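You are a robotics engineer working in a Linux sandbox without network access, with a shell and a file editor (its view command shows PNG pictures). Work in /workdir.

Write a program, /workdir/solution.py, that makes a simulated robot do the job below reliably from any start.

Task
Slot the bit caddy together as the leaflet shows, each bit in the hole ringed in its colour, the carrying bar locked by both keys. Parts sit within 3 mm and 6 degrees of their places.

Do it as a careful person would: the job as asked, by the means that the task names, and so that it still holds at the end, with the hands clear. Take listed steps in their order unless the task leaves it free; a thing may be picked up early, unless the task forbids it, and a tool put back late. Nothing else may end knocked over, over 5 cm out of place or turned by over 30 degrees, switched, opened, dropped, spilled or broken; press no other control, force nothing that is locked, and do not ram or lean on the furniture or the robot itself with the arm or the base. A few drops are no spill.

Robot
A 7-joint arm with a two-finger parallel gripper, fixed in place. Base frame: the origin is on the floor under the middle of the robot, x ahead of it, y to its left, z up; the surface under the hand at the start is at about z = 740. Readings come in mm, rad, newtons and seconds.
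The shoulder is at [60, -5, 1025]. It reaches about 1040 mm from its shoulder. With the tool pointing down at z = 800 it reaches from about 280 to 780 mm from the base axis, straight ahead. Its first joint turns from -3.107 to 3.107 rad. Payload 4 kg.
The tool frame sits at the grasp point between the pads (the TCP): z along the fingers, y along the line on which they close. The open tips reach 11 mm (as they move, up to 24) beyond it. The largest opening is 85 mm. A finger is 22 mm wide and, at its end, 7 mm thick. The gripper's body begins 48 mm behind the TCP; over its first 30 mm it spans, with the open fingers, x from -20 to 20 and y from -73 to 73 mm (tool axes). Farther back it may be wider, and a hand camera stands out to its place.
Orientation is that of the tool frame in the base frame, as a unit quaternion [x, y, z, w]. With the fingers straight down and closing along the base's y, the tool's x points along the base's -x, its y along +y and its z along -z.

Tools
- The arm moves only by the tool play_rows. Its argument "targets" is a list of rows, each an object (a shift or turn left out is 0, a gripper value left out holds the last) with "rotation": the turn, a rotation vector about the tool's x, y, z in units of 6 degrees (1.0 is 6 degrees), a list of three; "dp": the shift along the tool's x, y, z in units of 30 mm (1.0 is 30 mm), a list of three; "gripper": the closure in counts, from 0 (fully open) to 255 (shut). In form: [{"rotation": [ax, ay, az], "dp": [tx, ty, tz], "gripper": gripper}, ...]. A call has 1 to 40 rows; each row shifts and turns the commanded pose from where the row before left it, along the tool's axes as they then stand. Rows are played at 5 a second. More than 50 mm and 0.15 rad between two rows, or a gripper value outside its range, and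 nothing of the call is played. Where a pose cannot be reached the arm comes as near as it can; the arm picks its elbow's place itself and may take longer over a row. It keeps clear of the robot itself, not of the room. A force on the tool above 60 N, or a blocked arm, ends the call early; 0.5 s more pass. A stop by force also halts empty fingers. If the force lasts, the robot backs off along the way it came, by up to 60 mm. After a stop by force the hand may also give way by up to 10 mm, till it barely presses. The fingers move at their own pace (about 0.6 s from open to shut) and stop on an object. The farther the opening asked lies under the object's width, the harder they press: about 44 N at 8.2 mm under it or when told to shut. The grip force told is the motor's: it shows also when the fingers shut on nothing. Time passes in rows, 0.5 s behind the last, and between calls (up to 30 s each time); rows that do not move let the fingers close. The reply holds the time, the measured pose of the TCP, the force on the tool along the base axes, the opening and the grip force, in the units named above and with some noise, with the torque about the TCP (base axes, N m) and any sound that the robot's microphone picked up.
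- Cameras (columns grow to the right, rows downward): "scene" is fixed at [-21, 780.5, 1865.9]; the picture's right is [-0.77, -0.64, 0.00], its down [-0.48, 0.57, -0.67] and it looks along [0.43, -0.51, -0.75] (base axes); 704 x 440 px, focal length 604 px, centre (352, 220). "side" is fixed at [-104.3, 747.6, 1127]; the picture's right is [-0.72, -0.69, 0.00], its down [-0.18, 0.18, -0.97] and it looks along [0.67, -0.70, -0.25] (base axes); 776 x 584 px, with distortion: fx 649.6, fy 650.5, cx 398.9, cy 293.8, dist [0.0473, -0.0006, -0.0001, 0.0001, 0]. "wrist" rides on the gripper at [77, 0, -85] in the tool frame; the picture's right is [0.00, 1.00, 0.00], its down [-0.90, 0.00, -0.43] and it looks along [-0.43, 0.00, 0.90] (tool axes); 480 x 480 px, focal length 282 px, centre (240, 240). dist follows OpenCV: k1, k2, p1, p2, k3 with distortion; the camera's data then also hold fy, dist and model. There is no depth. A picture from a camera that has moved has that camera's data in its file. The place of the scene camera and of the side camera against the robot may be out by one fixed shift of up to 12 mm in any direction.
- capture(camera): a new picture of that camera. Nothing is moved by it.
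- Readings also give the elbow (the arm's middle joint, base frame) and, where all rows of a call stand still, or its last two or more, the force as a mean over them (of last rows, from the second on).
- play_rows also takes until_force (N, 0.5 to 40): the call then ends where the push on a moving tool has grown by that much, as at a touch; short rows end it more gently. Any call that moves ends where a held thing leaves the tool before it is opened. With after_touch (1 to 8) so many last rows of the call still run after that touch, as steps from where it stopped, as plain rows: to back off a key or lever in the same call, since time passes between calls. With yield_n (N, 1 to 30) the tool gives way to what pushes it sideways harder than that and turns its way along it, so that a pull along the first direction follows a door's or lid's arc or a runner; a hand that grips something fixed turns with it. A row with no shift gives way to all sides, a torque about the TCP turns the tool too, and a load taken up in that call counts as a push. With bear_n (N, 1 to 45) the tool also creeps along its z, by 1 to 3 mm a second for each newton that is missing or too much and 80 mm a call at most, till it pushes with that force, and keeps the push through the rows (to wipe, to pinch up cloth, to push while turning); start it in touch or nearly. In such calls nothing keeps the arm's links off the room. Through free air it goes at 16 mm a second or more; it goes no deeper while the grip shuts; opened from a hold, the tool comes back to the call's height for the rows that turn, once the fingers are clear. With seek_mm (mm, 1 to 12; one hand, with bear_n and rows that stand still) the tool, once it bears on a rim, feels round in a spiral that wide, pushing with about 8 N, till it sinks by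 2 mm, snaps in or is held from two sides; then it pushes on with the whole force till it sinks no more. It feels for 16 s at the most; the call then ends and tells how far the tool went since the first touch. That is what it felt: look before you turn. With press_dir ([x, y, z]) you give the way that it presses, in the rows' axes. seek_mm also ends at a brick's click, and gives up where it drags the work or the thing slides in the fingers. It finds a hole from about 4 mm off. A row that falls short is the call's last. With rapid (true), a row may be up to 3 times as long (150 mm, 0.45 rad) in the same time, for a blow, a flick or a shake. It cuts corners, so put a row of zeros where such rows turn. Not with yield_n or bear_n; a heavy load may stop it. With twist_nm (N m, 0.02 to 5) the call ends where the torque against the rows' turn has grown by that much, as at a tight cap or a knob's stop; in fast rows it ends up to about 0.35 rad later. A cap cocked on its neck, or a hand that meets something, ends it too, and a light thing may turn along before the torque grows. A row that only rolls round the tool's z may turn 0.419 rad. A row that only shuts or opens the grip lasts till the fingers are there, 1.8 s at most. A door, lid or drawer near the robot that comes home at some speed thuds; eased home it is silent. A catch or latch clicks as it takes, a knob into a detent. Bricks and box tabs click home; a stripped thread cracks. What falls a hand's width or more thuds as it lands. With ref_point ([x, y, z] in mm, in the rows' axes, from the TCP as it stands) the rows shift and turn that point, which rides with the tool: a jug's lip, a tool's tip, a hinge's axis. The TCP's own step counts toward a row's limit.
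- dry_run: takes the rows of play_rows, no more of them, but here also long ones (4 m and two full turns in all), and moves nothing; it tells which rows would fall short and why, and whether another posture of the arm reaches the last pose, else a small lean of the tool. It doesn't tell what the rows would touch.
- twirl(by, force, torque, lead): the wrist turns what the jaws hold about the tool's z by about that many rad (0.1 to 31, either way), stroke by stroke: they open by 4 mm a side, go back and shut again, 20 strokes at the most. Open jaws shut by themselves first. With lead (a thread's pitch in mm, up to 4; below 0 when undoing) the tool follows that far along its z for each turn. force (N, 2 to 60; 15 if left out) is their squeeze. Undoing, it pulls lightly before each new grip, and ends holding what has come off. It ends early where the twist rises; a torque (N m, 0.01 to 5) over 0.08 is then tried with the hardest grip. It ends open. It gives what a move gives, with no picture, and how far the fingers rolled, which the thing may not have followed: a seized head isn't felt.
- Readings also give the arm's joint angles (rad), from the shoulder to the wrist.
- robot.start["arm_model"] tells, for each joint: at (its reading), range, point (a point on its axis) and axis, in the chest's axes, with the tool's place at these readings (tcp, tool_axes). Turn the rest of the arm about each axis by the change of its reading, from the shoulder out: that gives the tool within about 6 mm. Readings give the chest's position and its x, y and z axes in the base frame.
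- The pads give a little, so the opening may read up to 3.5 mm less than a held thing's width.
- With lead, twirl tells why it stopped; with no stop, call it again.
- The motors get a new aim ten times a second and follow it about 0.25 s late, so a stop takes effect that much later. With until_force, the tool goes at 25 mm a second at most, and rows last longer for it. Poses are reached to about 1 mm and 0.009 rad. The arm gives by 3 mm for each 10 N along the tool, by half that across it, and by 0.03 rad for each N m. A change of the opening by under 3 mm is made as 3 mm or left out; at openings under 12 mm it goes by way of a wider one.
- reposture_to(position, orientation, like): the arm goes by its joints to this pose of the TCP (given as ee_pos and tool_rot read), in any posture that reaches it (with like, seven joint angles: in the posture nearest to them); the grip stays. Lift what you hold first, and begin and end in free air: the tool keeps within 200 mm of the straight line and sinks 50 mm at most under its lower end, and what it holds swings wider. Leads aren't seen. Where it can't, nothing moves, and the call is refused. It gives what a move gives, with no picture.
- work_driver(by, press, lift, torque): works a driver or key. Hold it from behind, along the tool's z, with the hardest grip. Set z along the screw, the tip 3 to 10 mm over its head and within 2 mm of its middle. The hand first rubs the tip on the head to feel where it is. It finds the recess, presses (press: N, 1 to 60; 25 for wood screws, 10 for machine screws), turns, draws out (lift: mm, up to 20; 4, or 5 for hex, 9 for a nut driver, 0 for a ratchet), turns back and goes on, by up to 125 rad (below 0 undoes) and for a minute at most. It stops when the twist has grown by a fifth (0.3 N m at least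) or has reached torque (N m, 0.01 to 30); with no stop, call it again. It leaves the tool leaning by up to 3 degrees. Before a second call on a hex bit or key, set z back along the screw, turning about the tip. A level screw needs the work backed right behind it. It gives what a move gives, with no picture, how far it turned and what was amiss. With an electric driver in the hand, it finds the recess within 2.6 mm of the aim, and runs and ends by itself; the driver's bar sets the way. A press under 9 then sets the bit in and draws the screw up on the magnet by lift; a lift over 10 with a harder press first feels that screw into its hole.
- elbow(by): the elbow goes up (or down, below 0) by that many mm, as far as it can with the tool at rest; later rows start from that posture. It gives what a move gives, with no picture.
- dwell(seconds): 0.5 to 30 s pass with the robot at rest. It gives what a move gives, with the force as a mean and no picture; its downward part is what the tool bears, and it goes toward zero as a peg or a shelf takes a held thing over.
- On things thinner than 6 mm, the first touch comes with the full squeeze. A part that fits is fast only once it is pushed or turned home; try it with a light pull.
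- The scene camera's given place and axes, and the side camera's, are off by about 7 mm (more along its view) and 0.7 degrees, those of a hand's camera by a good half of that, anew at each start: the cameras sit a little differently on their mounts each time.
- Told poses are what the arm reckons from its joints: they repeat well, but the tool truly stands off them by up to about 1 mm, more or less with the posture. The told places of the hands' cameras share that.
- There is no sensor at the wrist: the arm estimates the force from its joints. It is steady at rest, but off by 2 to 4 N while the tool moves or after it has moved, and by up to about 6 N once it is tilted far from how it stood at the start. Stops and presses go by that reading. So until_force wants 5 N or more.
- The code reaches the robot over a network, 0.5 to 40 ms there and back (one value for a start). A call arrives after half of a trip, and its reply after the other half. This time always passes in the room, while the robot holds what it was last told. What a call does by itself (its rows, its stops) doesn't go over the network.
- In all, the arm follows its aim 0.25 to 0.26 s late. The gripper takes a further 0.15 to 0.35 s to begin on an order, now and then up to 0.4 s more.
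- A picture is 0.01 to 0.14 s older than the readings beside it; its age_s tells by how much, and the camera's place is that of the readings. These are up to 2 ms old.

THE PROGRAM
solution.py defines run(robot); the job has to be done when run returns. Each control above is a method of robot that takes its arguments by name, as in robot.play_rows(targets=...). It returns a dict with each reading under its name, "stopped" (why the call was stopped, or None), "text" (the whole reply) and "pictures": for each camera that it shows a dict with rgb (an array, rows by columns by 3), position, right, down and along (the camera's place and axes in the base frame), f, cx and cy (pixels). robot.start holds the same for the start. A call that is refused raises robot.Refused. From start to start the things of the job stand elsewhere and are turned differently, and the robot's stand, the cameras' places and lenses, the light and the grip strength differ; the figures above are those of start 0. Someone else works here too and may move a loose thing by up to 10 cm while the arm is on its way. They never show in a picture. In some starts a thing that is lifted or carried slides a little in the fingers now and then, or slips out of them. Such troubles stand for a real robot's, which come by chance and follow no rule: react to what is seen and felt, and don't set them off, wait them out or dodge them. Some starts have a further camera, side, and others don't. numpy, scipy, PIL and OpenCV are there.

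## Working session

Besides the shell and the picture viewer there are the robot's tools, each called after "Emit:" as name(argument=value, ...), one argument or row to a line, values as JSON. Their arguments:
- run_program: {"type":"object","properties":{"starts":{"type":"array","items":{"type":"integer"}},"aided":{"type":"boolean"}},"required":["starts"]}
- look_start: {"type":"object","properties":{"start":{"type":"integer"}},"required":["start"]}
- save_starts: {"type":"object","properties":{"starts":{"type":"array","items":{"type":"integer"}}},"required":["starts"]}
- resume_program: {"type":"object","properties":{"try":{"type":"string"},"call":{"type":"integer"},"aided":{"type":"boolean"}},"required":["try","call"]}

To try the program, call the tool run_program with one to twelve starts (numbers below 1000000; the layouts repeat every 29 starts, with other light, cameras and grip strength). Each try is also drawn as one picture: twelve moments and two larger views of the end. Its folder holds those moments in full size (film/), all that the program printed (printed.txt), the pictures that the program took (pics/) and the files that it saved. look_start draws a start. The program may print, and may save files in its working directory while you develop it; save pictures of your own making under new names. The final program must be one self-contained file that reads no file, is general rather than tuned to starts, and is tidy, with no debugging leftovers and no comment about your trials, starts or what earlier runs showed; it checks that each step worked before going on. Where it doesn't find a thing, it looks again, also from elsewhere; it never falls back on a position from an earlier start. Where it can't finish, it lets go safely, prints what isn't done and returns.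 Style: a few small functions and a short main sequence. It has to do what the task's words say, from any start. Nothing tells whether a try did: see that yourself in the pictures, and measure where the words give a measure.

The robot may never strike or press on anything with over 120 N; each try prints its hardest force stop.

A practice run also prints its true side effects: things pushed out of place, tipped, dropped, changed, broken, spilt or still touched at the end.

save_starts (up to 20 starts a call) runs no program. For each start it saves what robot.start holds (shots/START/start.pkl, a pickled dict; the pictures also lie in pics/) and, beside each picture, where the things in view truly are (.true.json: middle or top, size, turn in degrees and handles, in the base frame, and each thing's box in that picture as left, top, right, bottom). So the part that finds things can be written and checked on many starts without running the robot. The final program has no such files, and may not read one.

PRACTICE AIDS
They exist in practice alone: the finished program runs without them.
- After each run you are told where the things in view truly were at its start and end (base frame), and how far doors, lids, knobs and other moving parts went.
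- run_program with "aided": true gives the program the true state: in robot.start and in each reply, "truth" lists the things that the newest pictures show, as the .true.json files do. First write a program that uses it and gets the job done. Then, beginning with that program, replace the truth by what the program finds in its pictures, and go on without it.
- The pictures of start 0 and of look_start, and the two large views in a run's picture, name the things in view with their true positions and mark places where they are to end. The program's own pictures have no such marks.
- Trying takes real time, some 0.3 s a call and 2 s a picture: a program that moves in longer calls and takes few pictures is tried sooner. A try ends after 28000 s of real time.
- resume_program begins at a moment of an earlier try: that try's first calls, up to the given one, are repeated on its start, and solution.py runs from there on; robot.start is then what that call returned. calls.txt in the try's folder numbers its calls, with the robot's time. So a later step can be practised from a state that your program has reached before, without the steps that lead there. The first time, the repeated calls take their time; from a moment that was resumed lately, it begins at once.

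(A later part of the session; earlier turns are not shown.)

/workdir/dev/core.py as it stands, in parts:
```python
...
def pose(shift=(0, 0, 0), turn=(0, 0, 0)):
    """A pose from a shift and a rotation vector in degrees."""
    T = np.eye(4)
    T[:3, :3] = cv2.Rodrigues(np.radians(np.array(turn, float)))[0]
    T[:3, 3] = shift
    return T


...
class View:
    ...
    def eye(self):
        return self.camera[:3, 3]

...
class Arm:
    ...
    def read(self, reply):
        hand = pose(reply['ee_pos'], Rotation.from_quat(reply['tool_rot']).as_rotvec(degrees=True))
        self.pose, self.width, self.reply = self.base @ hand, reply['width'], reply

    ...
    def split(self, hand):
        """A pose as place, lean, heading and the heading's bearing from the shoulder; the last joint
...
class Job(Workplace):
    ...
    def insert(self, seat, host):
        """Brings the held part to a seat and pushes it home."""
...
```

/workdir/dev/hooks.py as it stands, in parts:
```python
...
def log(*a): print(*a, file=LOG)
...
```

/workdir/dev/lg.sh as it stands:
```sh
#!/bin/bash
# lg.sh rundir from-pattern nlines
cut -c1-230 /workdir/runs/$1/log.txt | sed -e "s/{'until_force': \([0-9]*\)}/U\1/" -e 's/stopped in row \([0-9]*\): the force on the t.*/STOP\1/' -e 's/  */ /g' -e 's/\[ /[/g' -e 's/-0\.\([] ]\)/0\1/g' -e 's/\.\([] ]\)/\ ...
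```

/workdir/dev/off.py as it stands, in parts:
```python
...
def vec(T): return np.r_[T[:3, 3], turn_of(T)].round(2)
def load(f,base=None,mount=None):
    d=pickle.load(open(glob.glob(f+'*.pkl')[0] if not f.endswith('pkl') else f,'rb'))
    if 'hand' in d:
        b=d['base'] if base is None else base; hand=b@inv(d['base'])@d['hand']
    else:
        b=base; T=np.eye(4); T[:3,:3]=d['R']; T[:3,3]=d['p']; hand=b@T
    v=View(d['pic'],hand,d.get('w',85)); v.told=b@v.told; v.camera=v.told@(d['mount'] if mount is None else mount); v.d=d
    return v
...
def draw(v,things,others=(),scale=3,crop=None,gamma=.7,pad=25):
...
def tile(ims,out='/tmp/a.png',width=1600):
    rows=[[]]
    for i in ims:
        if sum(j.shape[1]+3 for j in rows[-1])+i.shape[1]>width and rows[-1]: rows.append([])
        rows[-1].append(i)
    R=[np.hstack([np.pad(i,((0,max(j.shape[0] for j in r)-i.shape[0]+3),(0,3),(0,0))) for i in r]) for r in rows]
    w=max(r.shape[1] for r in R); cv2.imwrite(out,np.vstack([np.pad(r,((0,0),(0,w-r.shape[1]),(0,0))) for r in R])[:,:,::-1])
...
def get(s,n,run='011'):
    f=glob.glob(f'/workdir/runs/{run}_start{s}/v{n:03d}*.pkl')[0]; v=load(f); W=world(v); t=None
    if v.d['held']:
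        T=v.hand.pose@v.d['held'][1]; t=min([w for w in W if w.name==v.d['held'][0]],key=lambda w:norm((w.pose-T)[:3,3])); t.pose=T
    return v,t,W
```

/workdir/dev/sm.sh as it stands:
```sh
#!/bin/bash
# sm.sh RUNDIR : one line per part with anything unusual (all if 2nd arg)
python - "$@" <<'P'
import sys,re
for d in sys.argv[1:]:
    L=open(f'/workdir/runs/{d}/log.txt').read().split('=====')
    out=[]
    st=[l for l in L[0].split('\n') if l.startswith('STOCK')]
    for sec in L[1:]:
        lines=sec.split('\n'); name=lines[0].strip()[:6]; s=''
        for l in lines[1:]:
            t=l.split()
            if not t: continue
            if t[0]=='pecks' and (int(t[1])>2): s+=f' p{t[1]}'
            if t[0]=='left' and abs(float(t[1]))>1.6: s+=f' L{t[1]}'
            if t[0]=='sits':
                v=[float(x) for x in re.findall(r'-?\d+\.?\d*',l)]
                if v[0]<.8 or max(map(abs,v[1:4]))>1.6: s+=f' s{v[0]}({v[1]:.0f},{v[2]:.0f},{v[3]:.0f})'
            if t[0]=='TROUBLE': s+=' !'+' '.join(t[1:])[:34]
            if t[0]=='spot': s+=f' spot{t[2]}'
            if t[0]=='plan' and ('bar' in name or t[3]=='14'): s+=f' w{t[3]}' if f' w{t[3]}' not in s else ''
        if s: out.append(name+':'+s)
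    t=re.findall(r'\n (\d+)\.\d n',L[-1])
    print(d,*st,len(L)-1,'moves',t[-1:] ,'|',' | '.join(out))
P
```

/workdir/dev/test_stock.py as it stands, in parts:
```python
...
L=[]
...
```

```bash
cd /workdir; rm -f /tmp/a.png; cat > /tmp/b.py <<'E'
import sys; sys.path.insert(0,'/workdir/dev')
from off import *
ims=[]
for s in (252,253,135,239,250,249):
    fs=sorted(glob.glob(f'/workdir/runs/014_start{s}/v*_bar.pkl'))
    for f in fs:
        d=pickle.load(open(f,'rb'))
        if d['held']: break
    v,t,W=get(s,int(f.split('/v')[-1][:3]),'014')
    gs=[w for w in W if w.name=='gable']
    im=draw(v,[t]+gs,W,scale=2,crop=(120,190,360,440))
    ims.append(im); print(s,f[-14:],v.eye.round(), v.camera[:3,2].round(2))
tile(ims,width=1500)
E
OMP_NUM_THREADS=1 python /tmp/b.py
```

```text
252 2/v177_bar.pkl [   2. -514.  172.] [-0.    0.65 -0.76]
253 3/v175_bar.pkl [  -5. -513.  174.] [-0.    0.66 -0.75]
135 5/v164_bar.pkl [   4. -517.  172.] [-0.    0.64 -0.77]
239 9/v153_bar.pkl [ -1. 517. 178.] [ 0.   -0.64 -0.77]
250 0/v130_bar.pkl [   1. -518.  175.] [-0.01  0.65 -0.76]
249 9/v233_bar.pkl [ -1. 524. 177.] [-0.   -0.65 -0.76]
```

View /tmp/a.png

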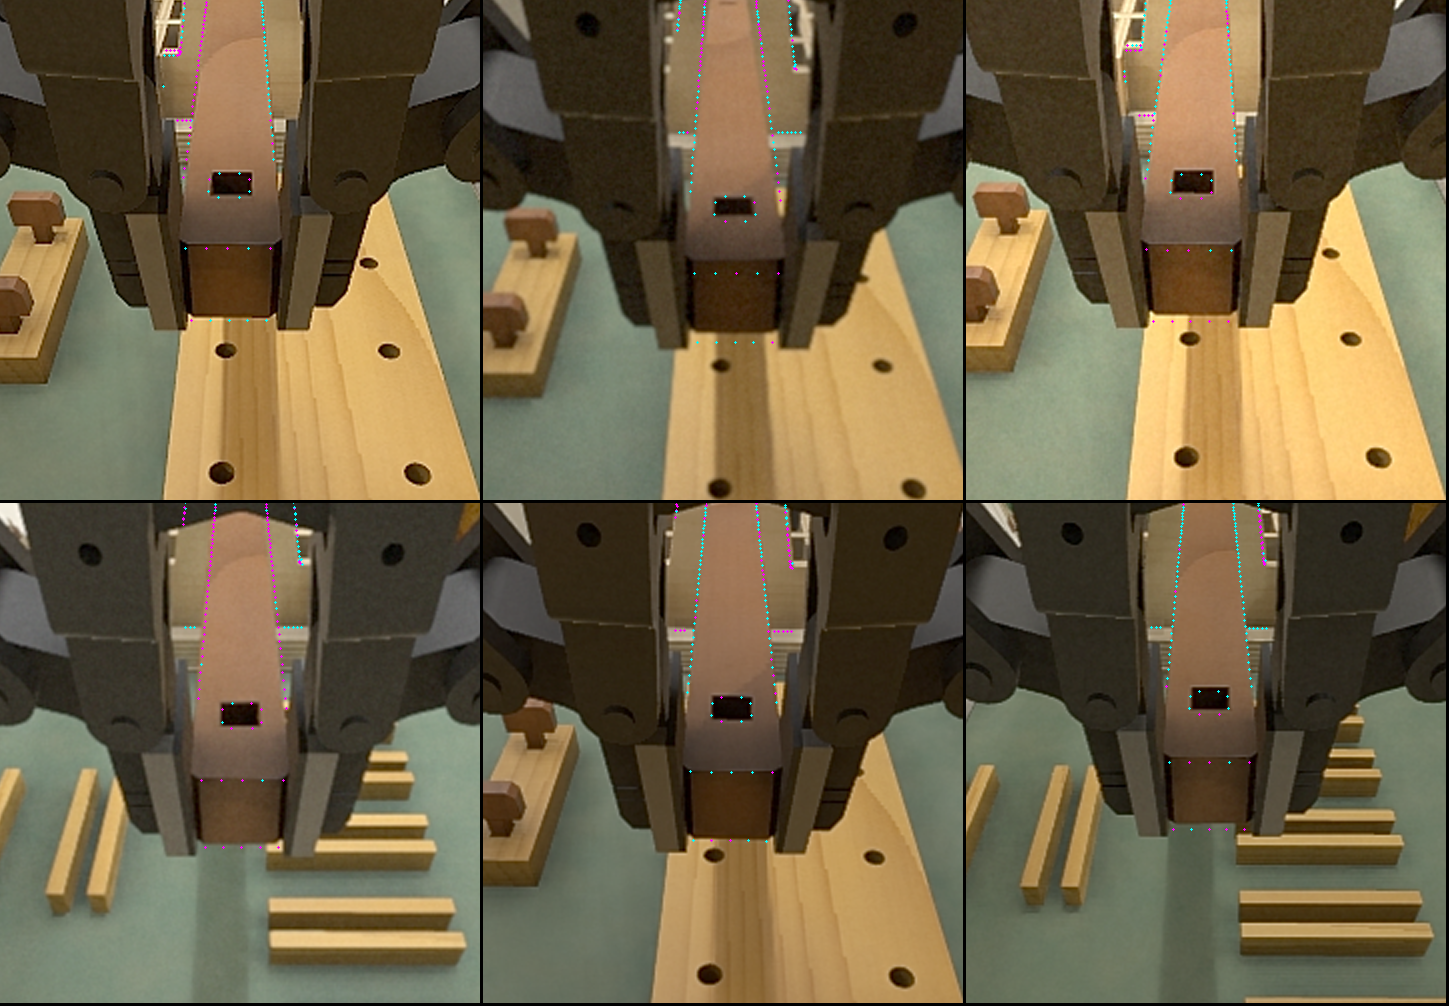

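```bash
cd /workdir; rm -f /tmp/a.png; cat > /tmp/b.py <<'E'
import sys; sys.path.insert(0,'/workdir/dev')
from off import *
ims=[]
for s,pick in ((253,(0,1,4,6,12,18)),(252,(0,2,4,5))):
    fs=[f for f in sorted(glob.glob(f'/workdir/runs/014_start{s}/v*_bar.pkl')) if pickle.load(open(f,'rb'))['held']]
    print(s,[f[-11:-8] for f in fs])
    for i in pick:
        if i>=len(fs): continue
        f=fs[i]
        v,t,W=get(s,int(f.split('/v')[-1][:3]),'014')
        im=draw(v,[t],W,scale=2,crop=(170,240,310,480))
        ims.append(im); print(s,f[-14:],v.hand.pose[:3,3].round())
tile(ims,width=1500)
E
OMP_NUM_THREADS=1 python /tmp/b.py;  dev/lg.sh 014_start253 "===== bar" 10000 | grep -E "U7|TROUBLE|in hand" | awk '/U7/{match($0,/\[[^]]*\]/); printf "%s",substr($0,RSTART,RLENGTH); next} {print ""; print}' | cut -c1-330 | head -24
```

```text
253 ['175', '176', '177', '178', '179', '180', '189', '190', '191', '192', '193', '194', '203', '204', '205', '206', '207', '208', '217']
253 3/v175_bar.pkl [  -3. -421.  113.]
253 3/v176_bar.pkl [  -1. -401.  112.]
253 3/v179_bar.pkl [  -0. -401.  111.]
253 3/v189_bar.pkl [  -3. -420.  112.]
253 3/v203_bar.pkl [  -2. -421.  112.]
253 3/v217_bar.pkl [  -2. -420.  112.]
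252 ['177', '178', '179', '180', '181']
252 2/v177_bar.pkl [  -1. -420.  112.]
252 2/v179_bar.pkl [  -1. -399.  113.]
252 2/v181_bar.pkl [  -2. -399.  112.]

 in hand 0.73 [-0.03 -0.05 -1.88 0 0.3 -0.48] None
[-1.2 -400.7 111.8]
 in hand 0.7 [0 0 0 0 0 0] None
[-0.8 -400.7 112.6][-0.8 -400.9 112.8][-1.5 -400.7 113.3][-1.7 -400.8 113.8]
 in hand 0.7 [0 0 0 0 0 0] None
[-0.8 -400.6 112.5][0.1 -400.7 113.4][-1.2 -400.8 111.5][-2.3 -400.7 113 ][-0.6 -400.4 113.9][-1 -400.7 112.8][-0.3 -400.6 112.3]
 in hand 0.7 [0 0 0 0 0 0] None
[-1.3 -400.6 113.2][-2.4 -400.6 112.5][-1.2 -400.5 113.2][-1.1 -400.6 112.5][-1.6 -400.4 113.7][-2.1 -400.9 112.3][0.2 -400.6 113.8][-0.3 -400.5 111.2]
 in hand 0.7 [0 0 0 0 0 0] None
[0.1 -400.2 114.3][1.7 -400.3 112.5][-1.3 -400.3 113.9][-0.2 -400.2 111.5][1 -400.8 113.6][-1.8 -400.2 113.5][0.4 -400.4 111.8][0.1 -400.5 113.6][0.4 -400.4 112.1][-1.3 -400.5 114.3][-0.2 -400.5 112.3][0.2 -400.5 115.1]
TROUBLE the bar does not go in

 in hand 0.7 [0 0 0 0 0 0] None

 in hand 0.7 [0 0 0 0 0 0] None
[-1.3 -400.2 112.7]
 in hand 0.75 [0.31 -0.12 -1.22 0 0.45 -0.24] None
[-1.1 -400 112.5][-0.9 -400 112.7][-1.3 -400.1 112.2][-0.4 -400 112.2]
 in hand 0.7 [0 0 0 0 0 0] None
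[-1.5 -400 111.9][-0.3 -400 113.6][-0.3 -400.3 112 ][-1.4 -400.1 113.6][0.2 -400 112.3][-0.9 -400.2 113.5][-0.8 -400.2 111.4]
 in hand 0.7 [0 0 0 0 0 0] None
[0.5 -400 112.5][-1.5 -400.1 111.8][0.6 -400.1 113.4][-1.5 -400.1 112.1][0 -399.9 111.3][-0.1 -399.7 113.6][-2.3 -400 112.2][-0.9 -400 111.9]
 in hand 0.7 [0 0 0 0 0 0] None
```

View /tmp/a.png

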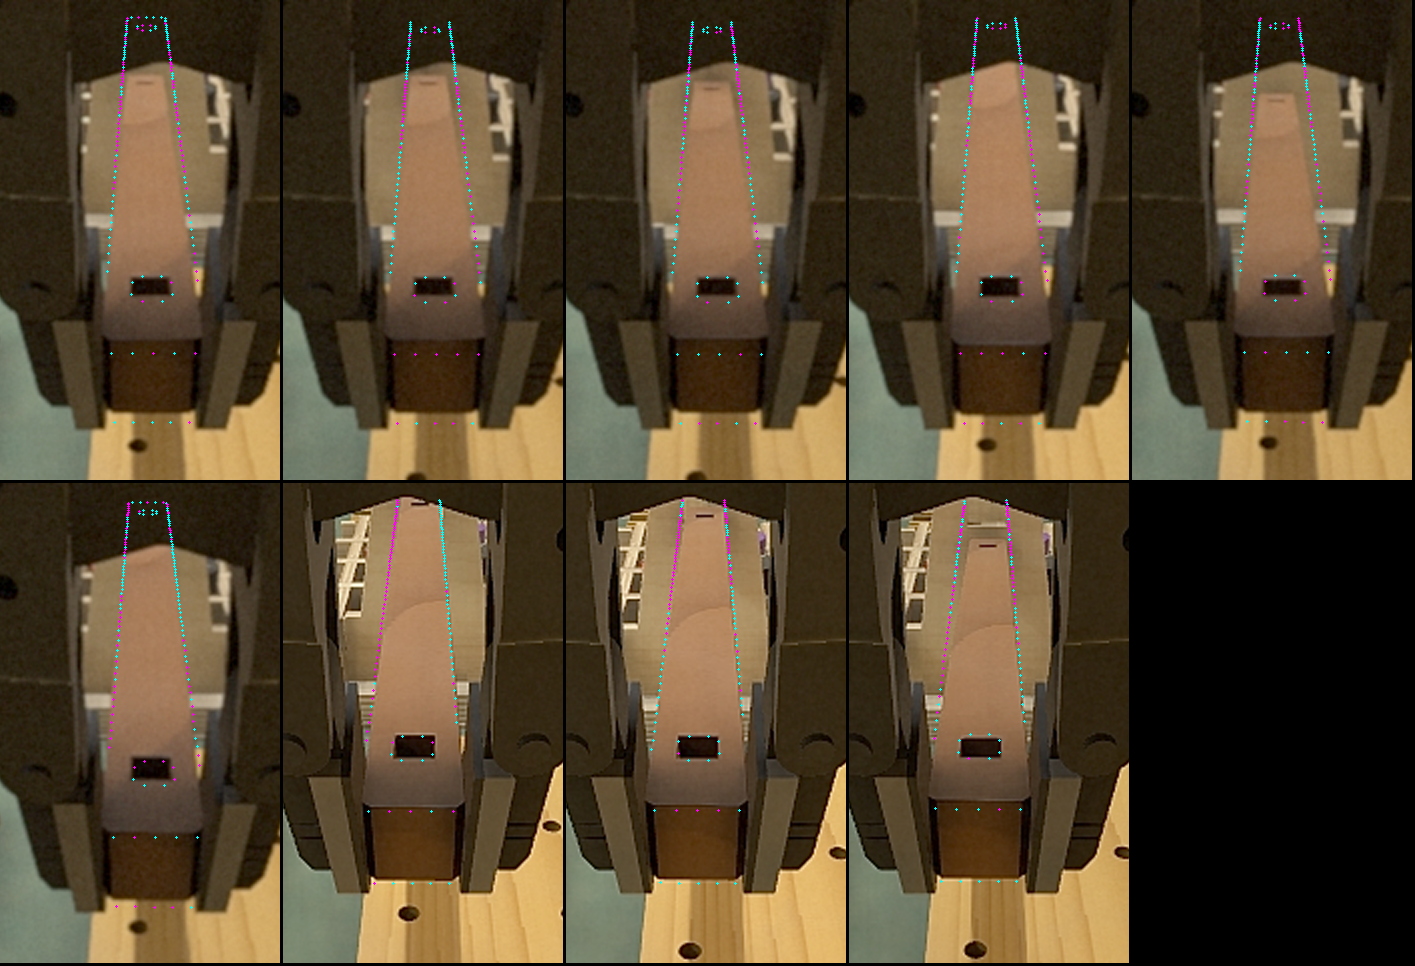

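```bash
cd /workdir; dev/lg.sh 014_start242 "===== divider" 10000 | grep -v "T NEW" | awk '/spot divider 0.53/{exit} 1' | grep -v " look " | cut -c1-175 | tail -62
```

```text
 T held cross divider [18.6 0.3 31 ] 0
 350.3 n15 [-28.9 -55.7 53.1] e[-0.3 0 -1 ][0 0.1 -0.1] F[-1 0 0] w8.6 U12 
 T held cross divider [19.4 0.3 31.2] 0
 pecks 1 [0 0 0]
 351.8 n5 [-28.9 -55.6 43.4] e[-0.3 0.1 3.3][0 0.1 -0.1] F[-2 1 7] w8.6 U12 
 T held cross divider [18.4 0.4 31.1] 0
 left -0.8
 353.5 n2 [-29 -55.6 43.4] e[-0.4 0.1 3.3][0 0.1 -0.1] F[-1 0 1] w21.2 
 354.8 n4 [-45.1 -55.1 81.5] e[-0.9 0.6 -0.9][0.2 0.1 -0.2] F[-1 0 1] w21.2 
 sits 0.98 [-0.32 0.13 -0.18 0.03 0.05 -0.12]
===== divider
 plan 2.0 w 9 [-25.25 0 43.03] [0.17 0 -0.98] src [-81 209 19 0 -10 0 31] dst [-25 0 43 0 -10 0 5] 20
 357.9 n10 [-94.5 169.3 92.7] e[-1 0.4 -0.4][-0.1 0.1 0 ] F[0 0 0] w21.2 q[0.8 0.5 0.4 1.9 -0.1 0.6 -0.4] 
 359.6 n6 [-153.4 207.9 82.4] e[-0.8 -1 -0.2][-0.1 0.1 0 ] F[-1 0 0] w21.2 
 361.3 n6 [-93.8 248.8 93 ] e[-0.2 -0.1 -0.1][0 0.1 0 ] F[0 0 -1] w21.2 
 measured divider 0.87 0.84 [-55.12 209.16 -23.95] [0 0 1]
 plan 2.0 w 9 [-25.25 0 43.03] [0.17 0 -0.98] src [-80 209 19 0 -10 0 31] dst [-25 0 43 0 -10 0 5] 20
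 363.7 n5 [-88.8 209.5 63.1] e[-0.6 0.3 -0.3][0.1 0.1 0 ] F[-1 -1 0] w21.2 
 measured divider 0.9 1.0 [-55.17 209.13 -23.97] [0 0 1]
 366.7 n10 [-80.5 209 18.6] e[-0.1 -0.1 -0.4][0.1 0.1 -0.1] F[0 0 1] w21.2 U8 
 368.0 n2 [-80.5 209.2 18.9] e[-0.1 0.1 -0.1][0.1 0.1 0 ] F[0 0 1] w8.6 
 369.3 n4 [-80.6 209.3 51.3] e[-0.2 0.2 0.3][0.1 0.1 -0.1] F[-1 1 0] w8.6 
 T held cross divider [21.4 0.3 26.9] 0
 373.9 n20 [-25 0.8 82.4] e[0.3 0.8 -0.5][0.1 -0.1 0 ] F[0 1 1] w8.6 q[0.4 0.5 0.4 1.9 -0.3 0.6 0.2] 
 T held cross divider [20.7 -0.1 26.9] 0
 T held cross divider [20.7 -0.1 26.9] 0
 host 1.0 [0.07 0.07 0.35]
 in hand 0.94 [-0.01 0.16 0.08 0 -0.05 -0.02] None
 374.9 n1 [-25.3 0.8 82.5] e[0 0.6 -0.3][0.1 0 -0.1] F[1 0 1] w8.6 
 T held cross divider [21.1 -0.2 27 ] 0
 378.4 n15 [-25 0.6 53.1] e[0.3 0.4 -0.1][0.1 0 -0.1] F[0 1 0] w8.6 U12 
 T held cross divider [20.9 -0.4 26.6] 0
 pecks 1 [0 0 0]
 379.9 n5 [-24.5 1 42.7] e[0.8 0.8 3.5][0.1 0.1 -0.1] F[-2 1 7] w8.6 U12 
 T held cross divider [21.5 0 26.2] 0
 left -0.6
 381.8 n2 [-24.6 1 42.8] e[0.7 0.8 3.6][0.1 0.1 -0.1] F[-1 1 1] w21.2 
 383.1 n4 [-32.3 0.7 83.9] e[0.7 0.5 0.3][0.1 0 -0.1] F[0 1 0] w21.2 
 sits 0.99 [0.73 0.65 -0.24 -0.09 0.04 -0.08]
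===== divider
 plan 3.2 w 9 [-29.38 0 43.77] [0.34 0 -0.94] src [-85 315 20 0 -20 0 41] dst [-29 56 44 0 -20 0 12] 20
 386.8 n11 [-109.3 275.6 91.4] e[0.9 0.4 0.9][0 0.1 -0.3] F[-2 0 1] w21.2 q[1.3 0.6 0.6 1.9 -0.1 0.5 -0.7] 
 388.5 n6 [-165.9 315.3 70.6] e[0.7 0.1 0.6][0 -0.1 0.2] F[-2 -1 0] w21.2 
 390.2 n6 [-109.5 355.5 90.6] e[0.8 0.3 0.1][0.1 -0.1 0.2] F[-1 0 1] w21.2 
 measured divider 0.87 0.82 [-55.25 315.18 -23.82] [0 0 1]
 plan 3.2 w 9 [-29.38 0 43.77] [0.34 0 -0.94] src [-85 315 20 0 -20 0 41] dst [-29 56 44 0 -20 0 12] 20
 393.0 n5 [-99.7 314.4 63 ] e[0.3 -0.6 0.8][-0.1 -0.1 0.2] F[0 -1 0] w21.2 
 measured divider 0.89 0.99 [-55.18 315.23 -23.85] [0 0 1]
 396.2 n11 [-84.9 315.2 19.5] e[-0.4 0 -0.4][0 0 0.2] F[-1 1 0] w21.2 U8 
 397.5 n2 [-84.7 315.2 20.4] e[-0.2 0 0.5][0 -0.1 0.2] F[-1 1 0] w8.6 
 398.8 n4 [-84.9 315.4 52 ] e[-0.4 0.2 0.1][0 0 0.2] F[0 1 1] w8.6 
 T held cross divider [19.8 0.5 33.3] 0
 402.6 n21 [-34.7 78 204.2] e[-5.2 22 119.9][0.2 0.1 -0.1] F[-1 2 1] w0.0 q[0.8 0.3 0.6 1.9 -0.1 0.7 -0.1] stopped in row 16: the held thing left the tool; the commanded pose 
TROUBLE the arm was stopped on its way
 403.9 n2 [-34.9 77.7 203.8] e[-0.7 -0.4 -0.5][0.3 0.1 -0.2] F[-1 1 1] w7.9 
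 405.2 n4 [-50.4 77.7 247.1] e[-0.7 -0.4 0.6][0.3 0.1 -0.2] F[0 0 0] w7.9 
 405.9 n1 [-50.4 77.5 246.6] e[-0.7 -0.6 0.1][0.2 0.1 -0.2] F[0 0 0] w7.9 
 407.8 n2 [-50.3 77.5 246.6] e[-0.6 -0.6 0.1][0.2 0.1 -0.2] F[0 0 0] w85.0 
 410.5 n11 [-139.4 255.6 161.9] e[-0.3 0.4 1.1][0 0.2 -0.2] F[-1 -1 1] w85.0 q[1.4 0.3 0.6 2 0.3 0.6 -1.1] 
 412.5 n7 [-139.2 375.5 161.7] e[-0.1 0.3 0.9][0 0.2 -0.2] F[-2 0 1] w85.0 
 414.4 n7 [-38.5 375.4 161.8] e[0.6 0.2 1 ][0.2 0 -0.1] F[-2 -1 2] w85.0 
 416.3 n7 [-39.1 255.2 161.5] e[0 0 0.7][0.2 0 -0.1] F[-1 0 2] w85.0 
```

```bash
cd /workdir; dev/lg.sh 014_start242 "stopped in row 16" 10000 | grep -E "T NEW|T held|spot|plan|measured|TROUBLE|left the tool|===" | cut -c1-200 | head -30; grep -h "left the tool" runs/01[1-4]_*/log.txt | cut -c1-100; for d in runs/01[1-4]_*; do c=$(grep -c "left the tool" $d/log.txt); [ $c -gt 0 ] && echo $d $c; done
```

```text
 402.6 n21 [-34.7 78 204.2] e[-5.2 22 119.9][0.2 0.1 -0.1] F[-1 2 1] w0.0 q[0.8 0.3 0.6 1.9 -0.1 0.7 -0.1] stopped in row 16: the held thing left the tool; the commanded pose is now the measured one 
 T NEW cross divider [-13 130 61] 0.0 0
TROUBLE the arm was stopped on its way
 spot divider 0.53 (array([62.63, 339.78, -24.96]), array([0., 0., 1]), np.float64(89.55))
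 spot divider 0.62 (array([120.6 , 345.95, -22.5 ]), array([0., 0., 1]), np.float64(89.98))
===== divider
 plan 3.2 w 9 [-29.38 0 43.77] [0.34 0 -0.94] src [121 317 21 20 0 90 30] dst [-29 56 44 0 -20 0 12] 20
 measured divider 0.45 0.57 [120.19 342.8 -21.06] [0 0 1]
TROUBLE the divider is not where it was
 spot divider 0.52 (array([78.4 , 341.82, -23.58]), array([0., 0., 1]), np.float64(90.42))
 spot divider 0.61 (array([120.39, 276.8 , -22.34]), array([0., 0., 1]), np.float64(90.03))
===== divider
 plan 3.3 w 9 [-29.38 0 43.77] [0.34 0 -0.94] src [120 247 21 20 0 90 25] dst [-29 56 44 0 -20 0 12] 20
 measured divider 0.48 0.56 [120.38 276.65 -21.57] [0 0 1]
TROUBLE the divider is not where it was
 spot divider 0.51 (array([123.68, 337.07, -23.54]), array([0., 0., 1]), np.float64(90.08))
 spot divider 0.6 (array([121.23, 335.29, -23.64]), array([0., 0., 1]), np.float64(90.12))
===== divider
 plan 3.3 w 9 [-29.38 0 43.77] [0.34 0 -0.94] src [121 306 20 20 0 90 30] dst [-29 56 44 0 -20 0 12] 20
 measured divider 0.43 0.44 [120.18 334.98 -23.67] [0 0 1]
TROUBLE the divider is not where it was
 spot divider 0.53 (array([123.45, 340.81, -23.82]), array([0., 0., 1]), np.float64(90.26))
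 spot divider 0.62 (array([120.77, 277.32, -22.7 ]), array([0., 0., 1]), np.float64(90.0))
===== divider
 plan 3.3 w 9 [-29.38 0 43.77] [0.34 0 -0.94] src [121 248 21 20 0 90 25] dst [-29 56 44 0 -20 0 12] 20
 measured divider 0.47 0.59 [121.07 277.17 -23.14] [0 0 1]
TROUBLE the divider is not where it was
 spot divider 0.52 (array([123.62, 302.78, -23.99]), array([0., 0., 1]), np.float64(90.37))
 spot divider 0.61 (array([121.5 , 336.68, -23.74]), array([0., 0., 1]), np.float64(90.07))
===== divider
 306.9 n23 [-85.  262.2 133.1] e[-55.6 318.2  49.7][ 0.1 -0.   0.1] F[-1.  1.  1.] w0.0 q[ 1.   0.5 
 402.6 n21 [-34.7  78.  204.2] e[ -5.2  22.  119.9][ 0.2  0.1 -0.1] F[-1.  2.  1.] w0.0 q[ 0.8  0.3 
 415.0 n7 [  68.  -199.9   64.9] e[-0.1  0.3 12.6][-0.2  0.  -0.1] F[-1. -2.  0.] w0.0  {'until_forc
 1345.3 n22 [-132.6 -142.1  188.1] e[  0.5  -1.2 160.9][ 0.  -0.3 -0. ] F[ 1. -1. -0.] w0.0 q[-0.6  
runs/014_start242 2
runs/014_start252 2
```

View /workdir/runs/014_start242/film.png

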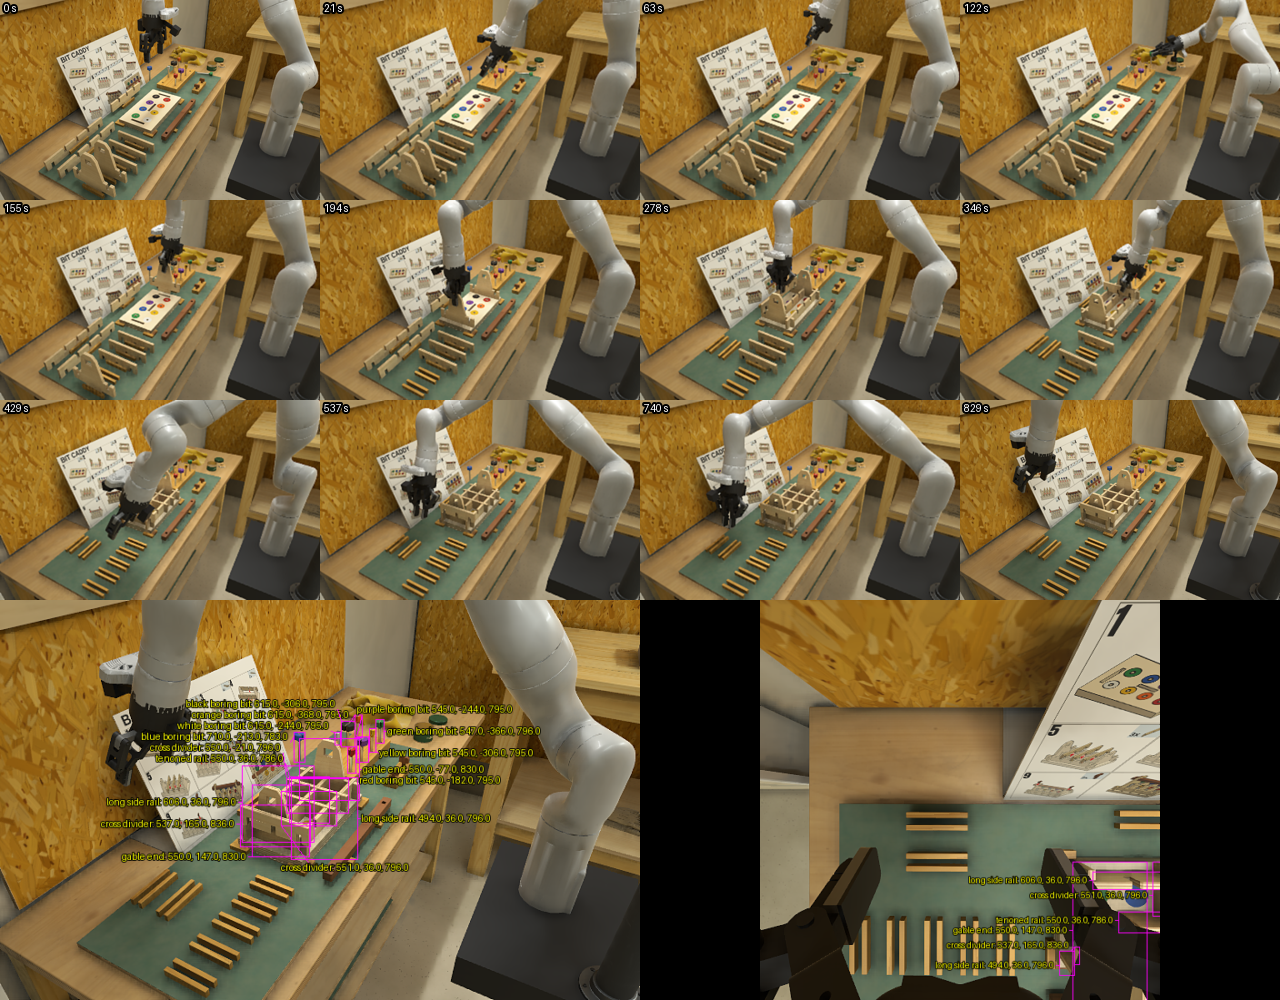

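```bash
cd /workdir; dev/lg.sh 014_start235 "===== key" 36 | grep -v "T NEW" | cut -c1-150; rm -f /tmp/a.png; cat > /tmp/b.py <<'E'
import sys; sys.path.insert(0,'/workdir/dev')
from off import *
ims=[]
fs=sorted(glob.glob(f'/workdir/runs/014_start235/v*_key.pkl'))
for f in fs[4:10]:
    v,t,W=get(235,int(f.split('/v')[-1][:3]),'014')
    k=min([w for w in W if w.name=='key'],key=lambda w:-w.pose[2,3])
    im=draw(v,[k],W,scale=4,pad=35)
    ims.append(im); print(f[-14:],vec(k.pose))
tile(ims,width=1600)
E
OMP_NUM_THREADS=1 python /tmp/b.py
```

```text
===== key
 plan 1.5 w 26 [0 8 47.03] [0 0 -1] src [-105 -258 23 0 0 -90 -34] dst [0 -131 127 0 0 -90 -16] 28.5
 1009.2 n31 [-144 -260.4 100 ] e[1 -2.4 2 ][0 -0.1 0.3] F[-1 -1 -1] w37.7 q[0.2 0.5 0.2 1.7 -0.1 0.9 -0.8] 
 look v167_key
 1011.0 n6 [-103.8 -199.3 98.6] e[1.2 -1.3 0.6][-0.3 0 0.3] F[-1 -2 -1] w37.7 
 look v168_key
 1012.8 n6 [-64.2 -259.4 98.5] e[0.8 -1.4 0.5][-0.3 0 0.3] F[0 -1 -1] w37.7 
 look v169_key
 measured key 0.84 0.85 [-105.09 -249.47 -25.01] [0 0 1]
 plan 1.6 w 26 [0 8 47.03] [0 0 -1] src [-105 -257 22 0 0 -90 -34] dst [0 -131 127 0 0 -90 -16] 28.5
 1015.0 n5 [-104.3 -258.7 67.2] e[0.9 -1.2 0.2][-0.1 0.2 -0.2] F[1 0 0] w37.7 
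 look v170_key
 measured key 0.83 0.8 [-105.16 -249.42 -25.18] [0 0 1]
 1018.1 n11 [-105.2 -258.3 22.2] e[0 -0.9 0.4][-0.1 0.2 -0.1] F[-1 0 0] w37.7 U8 
 1019.6 n2 [-105.2 -258.3 22.2] e[0 -0.9 0.4][-0.1 0.2 0.3] F[-1 0 0] w25.8 
 1021.0 n4 [-105.7 -257.6 54.2] e[-0.6 -0.2 0.4][-0.1 0.2 0.3] F[0 -2 -1] w25.8 
 1024.5 n15 [0 -132.3 176 ] e[-0.1 -0.5 0.1][0 0.2 0.4] F[-1 -1 0] w25.8 q[0.6 0.6 0.1 1.3 -0.1 1.2 -1.2] 
 look v171_key
 host 0.97 [-0.24 -1.08 -0.46]
 in hand 0.91 [0.48 0.28 -0.46 -0.27 -0.27 0.02] None
 1025.5 n1 [0.4 -133.9 176 ] e[0.2 -0.6 0 ][0.3 -0.1 0.3] F[-1 -1 0] w25.8 
 1029.3 n16 [-0.4 -133.5 145.5] e[-0.6 -0.2 -0.4][-0.1 0.1 -0.1] F[0 -2 0] w25.8 U12 
 pecks 1 [0 0 0]
 1031.4 n8 [0.5 -134.2 126.3] e[0.3 -0.9 2.9][0 0.1 -0.1] F[-1 -1 6] w25.8 U12 
 left -1.1
 1032.1 n1 [0 -135.1 127.8] e[-0.5 -0.9 -0.5][-0.2 0.1 -0.1] F[0 -2 0] w25.8 
 1033.0 n2 [0.7 -134.2 128.5] e[0.2 -1.4 0.2][-0.2 0.1 -0.1] F[-1 -1 0] w25.8 U10 
 1034.3 n2 [0.7 -134.2 128.5] e[0.2 -1.4 0.2][-0.2 0.1 -0.1] F[0 -2 0] w37.7 
 1035.5 n3 [0.7 -133.8 173.7] e[-0.1 -1.3 0.4][-0.2 0.1 -0.1] F[-1 -1 0] w37.7 
 look v172_key
 sits 0.91 [-0.29 2.04 -2.4 -0.12 -0.06 -0.02]
 1036.4 n1 [1 -133.8 177.3] e[0.2 -1.3 -0.4][-0.2 0.1 -0.1] F[-1 -1 0] w37.7 
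 1038.0 n2 [0.1 -133.1 177.4] e[-0.6 -0.6 -0.3][-0.2 0.1 -0.1] F[-1 -1 0] w0.0 
 1039.5 n5 [-0.4 -130.6 177.4] e[-0.4 -0.6 -0.3][0 0.1 -0.1] F[-1 -1 0] w0.0 
 1042.2 n11 [0.2 -130.5 147.4] e[0.1 -0.5 2.7][-0.1 0 -0.1] F[-2 -1 5] w0.0 U15 
 1043.5 n4 [-0.1 -130.6 177.2] e[-0.1 -0.6 -0.5][0 0.1 -0.1] F[0 -1 -1] w0.0 
5/v171_key.pkl [  -0.24 -123.35  128.62   -0.33    0.05 -179.6 ]
5/v172_key.pkl [   0.27 -125.08   80.63    0.21    0.23  179.8 ]
5/v173_key.pkl [   0.36 -124.04   77.6     0.09   -0.19  179.98]
5/v174_key.pkl [   0.36 -124.04   77.6     0.09   -0.19  179.98]
5/v175_key.pkl [   0.36 -124.04   77.6     0.09   -0.19  179.98]
5/v176_key.pkl [   0.36 -124.04   77.6     0.09   -0.19  179.98]
```

View /tmp/a.png

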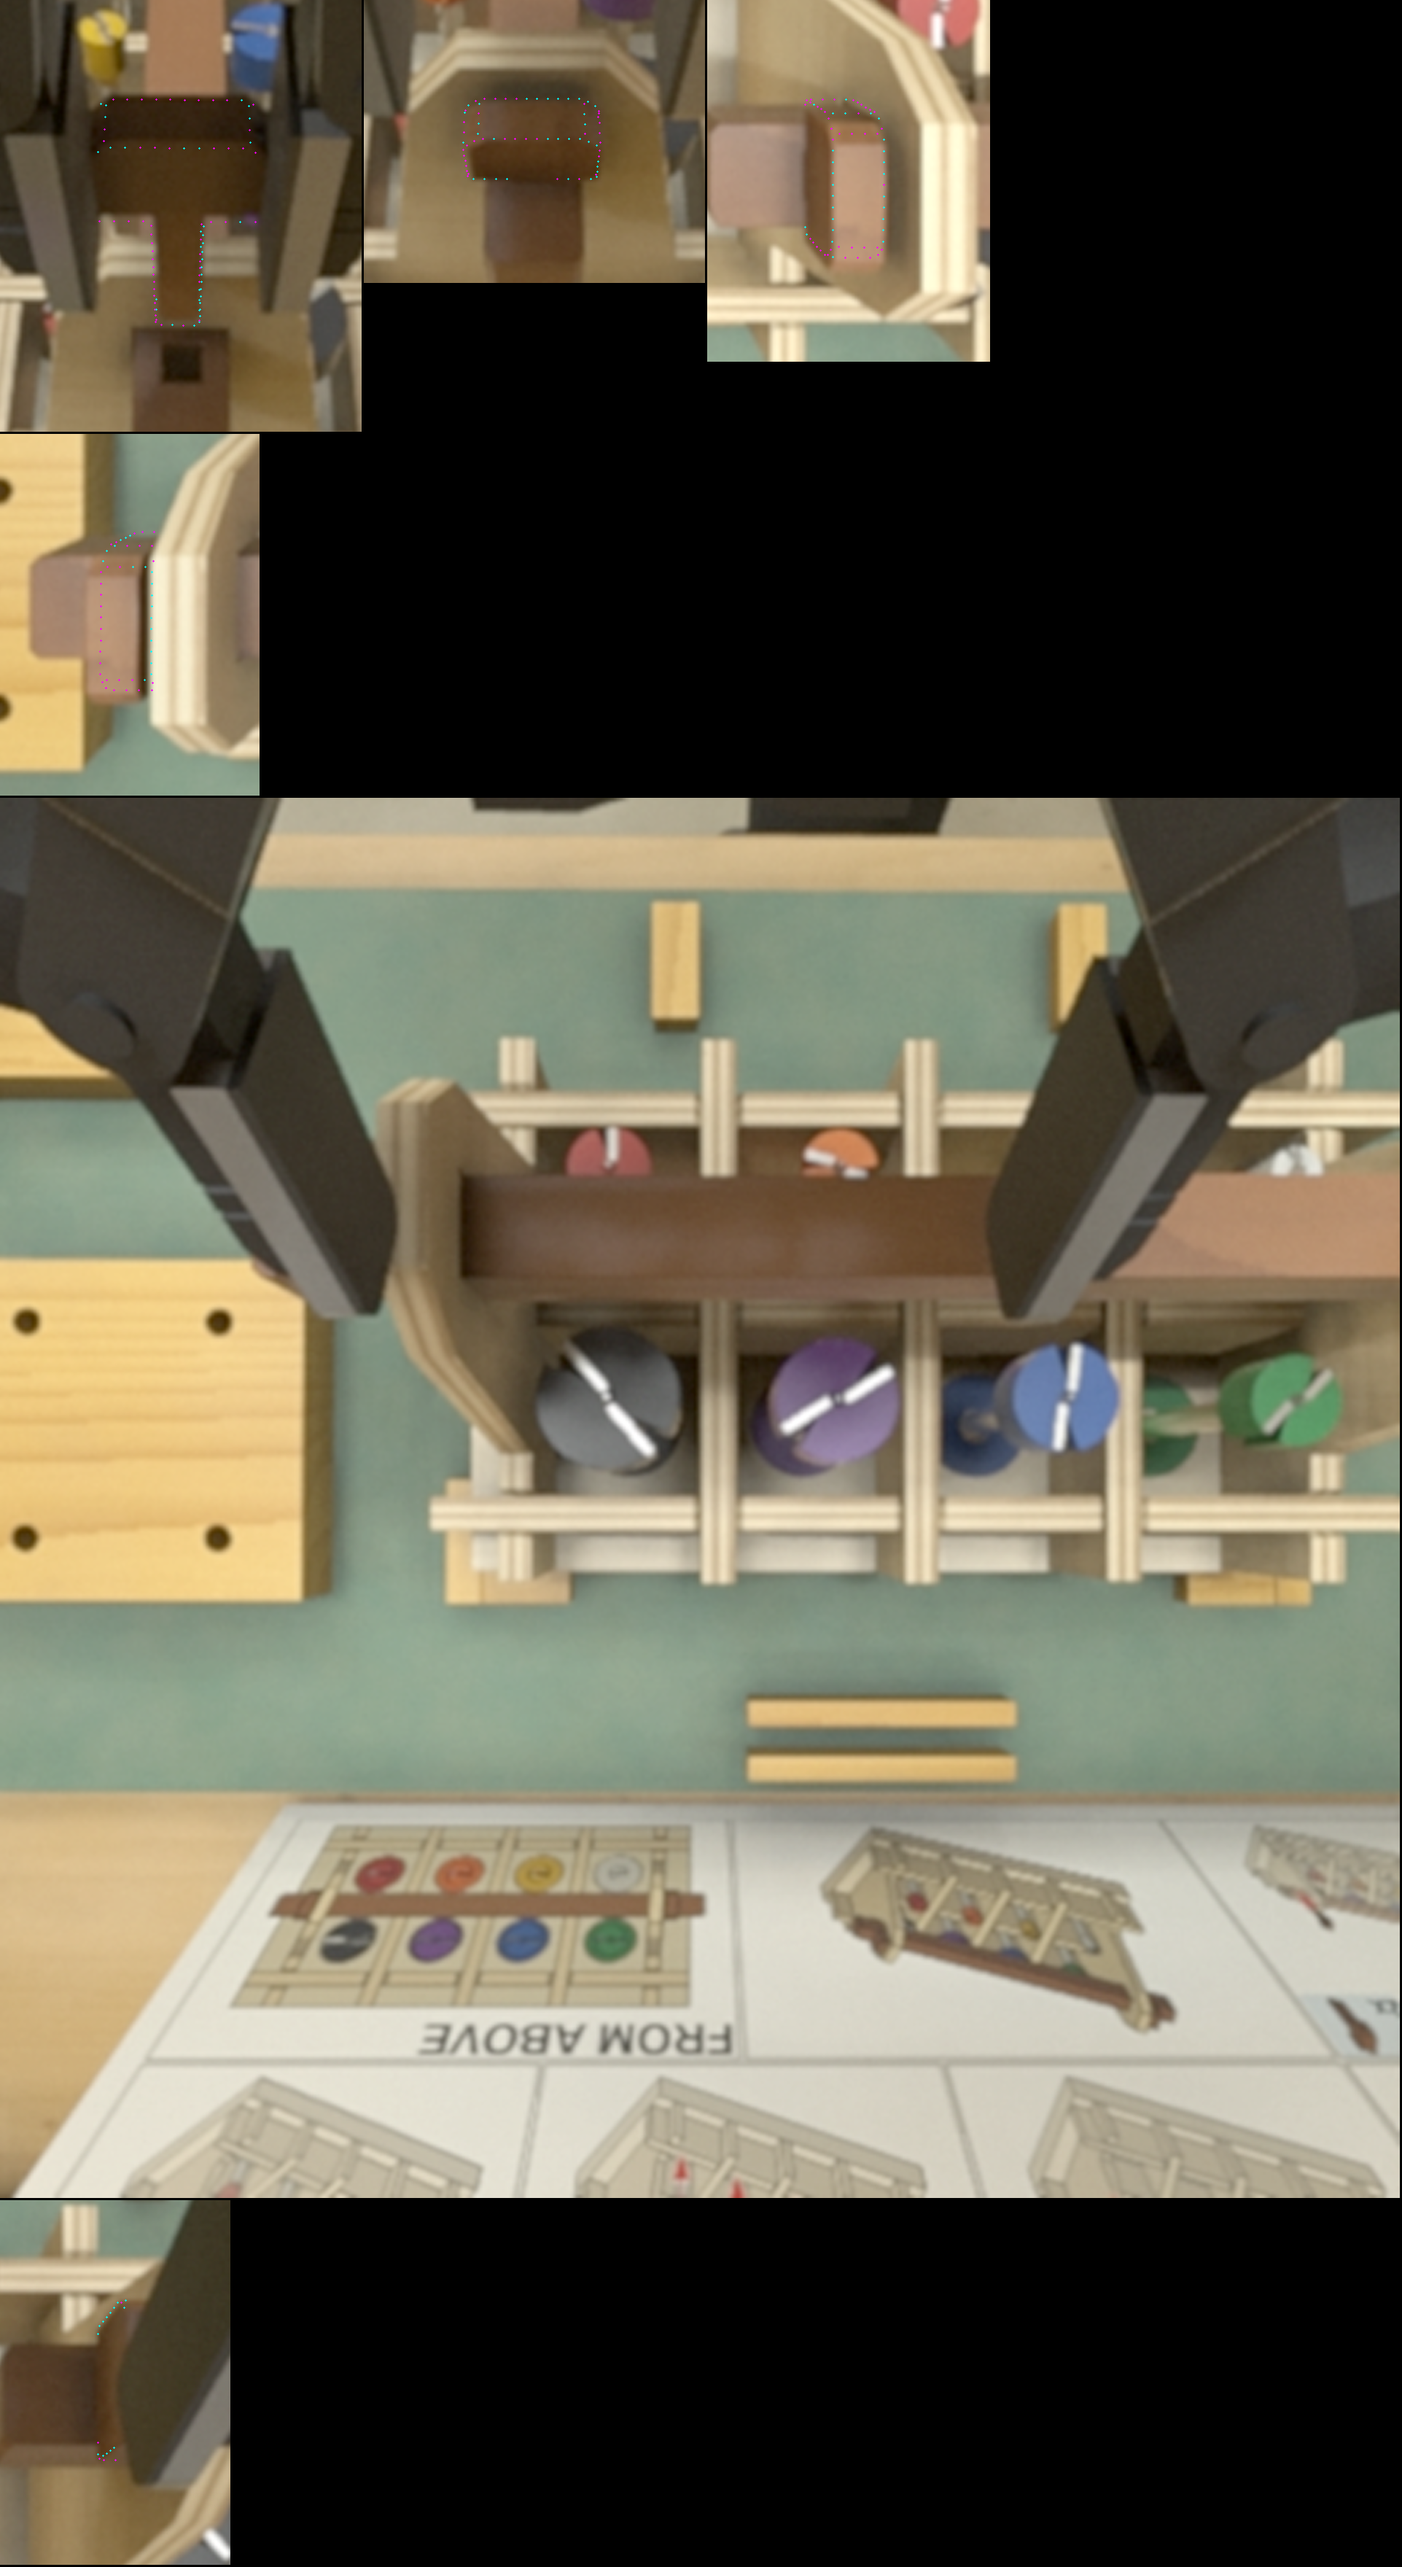

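```bash
cd /workdir; cat > /tmp/s.py <<'E'
import re,glob
for d in sorted(glob.glob('/workdir/runs/01[124]_*')):
    try: L=open(d+'/log.txt').read().split('=====')
    except: continue
    out=[]
    for sec in L[1:]:
        name=sec.split('\n')[0].strip()
        if name.split()[0] not in ('gable','tenoned','side','divider'): continue
        H=[]; 
        for l in sec.split('\n'):
            if 'pecks' in l or 'until_force' in l and H: break
            if 'T held' in l:
                m=re.search(r'\[(.*)\] (\S+)',l); H.append([float(x) for x in m.group(1).split()]+[float(m.group(2))])
        if len(H)>1:
            dz=H[-1][2]-H[0][2]; dx=H[-1][0]-H[0][0]
            if abs(dz)>2 or H[-1][3]>0: out.append(f'{name[:4]}(x{H[0][0]:.0f} dx{dx:.0f} dz{dz:.0f} t{H[-1][3]:.0f})')
    if out: print(d[-12:],*out)
E
python /tmp/s.py; for s in 242 252 253 135 235 239 249 250 254; do echo -n "$s: "; grep "in hand" runs/014_start$s/log.txt | python -c "
import sys,re
print(*[f'{v[3]:.0f}/{v[5]:.0f}' for v in ([float(x) for x in re.findall(r'-?\d+\.?\d*',l)] for l in sys.stdin) if v[3]<-2.5 or abs(v[5])>3][:25])"; done
```

```text
011_start104 side(x-1 dx-0 dz2 t0) side(x-4 dx-0 dz4 t0) divi(x-20 dx0 dz2 t3)
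011_start170 gabl(x-0 dx-0 dz1 t1) side(x-2 dx1 dz0 t1) divi(x23 dx0 dz-0 t1)
011_start218 teno(x-0 dx0 dz0 t1)
/011_start61 side(x1 dx-1 dz5 t0)
/011_start71 gabl(x-0 dx-0 dz0 t1) side(x-3 dx-0 dz0 t1)
/011_start94 side(x-5 dx-0 dz-0 t1)
014_start135 side(x0 dx1 dz-1 t1) divi(x22 dx0 dz-1 t1)
014_start242 side(x0 dx0 dz3 t0)
014_start253 gabl(x-5 dx-2 dz6 t1) gabl(x-0 dx0 dz1 t1) side(x1 dx-1 dz5 t1)
242: 
252: -1/-5 -0/-4 -11/-0
253: -15/-0
135: -13/-2 0/-3
235: -3/-4
239: 
249: 0/-3 -1/-4 -1/-4 -0/-3 0/6 -12/12
250: 
254: 
```

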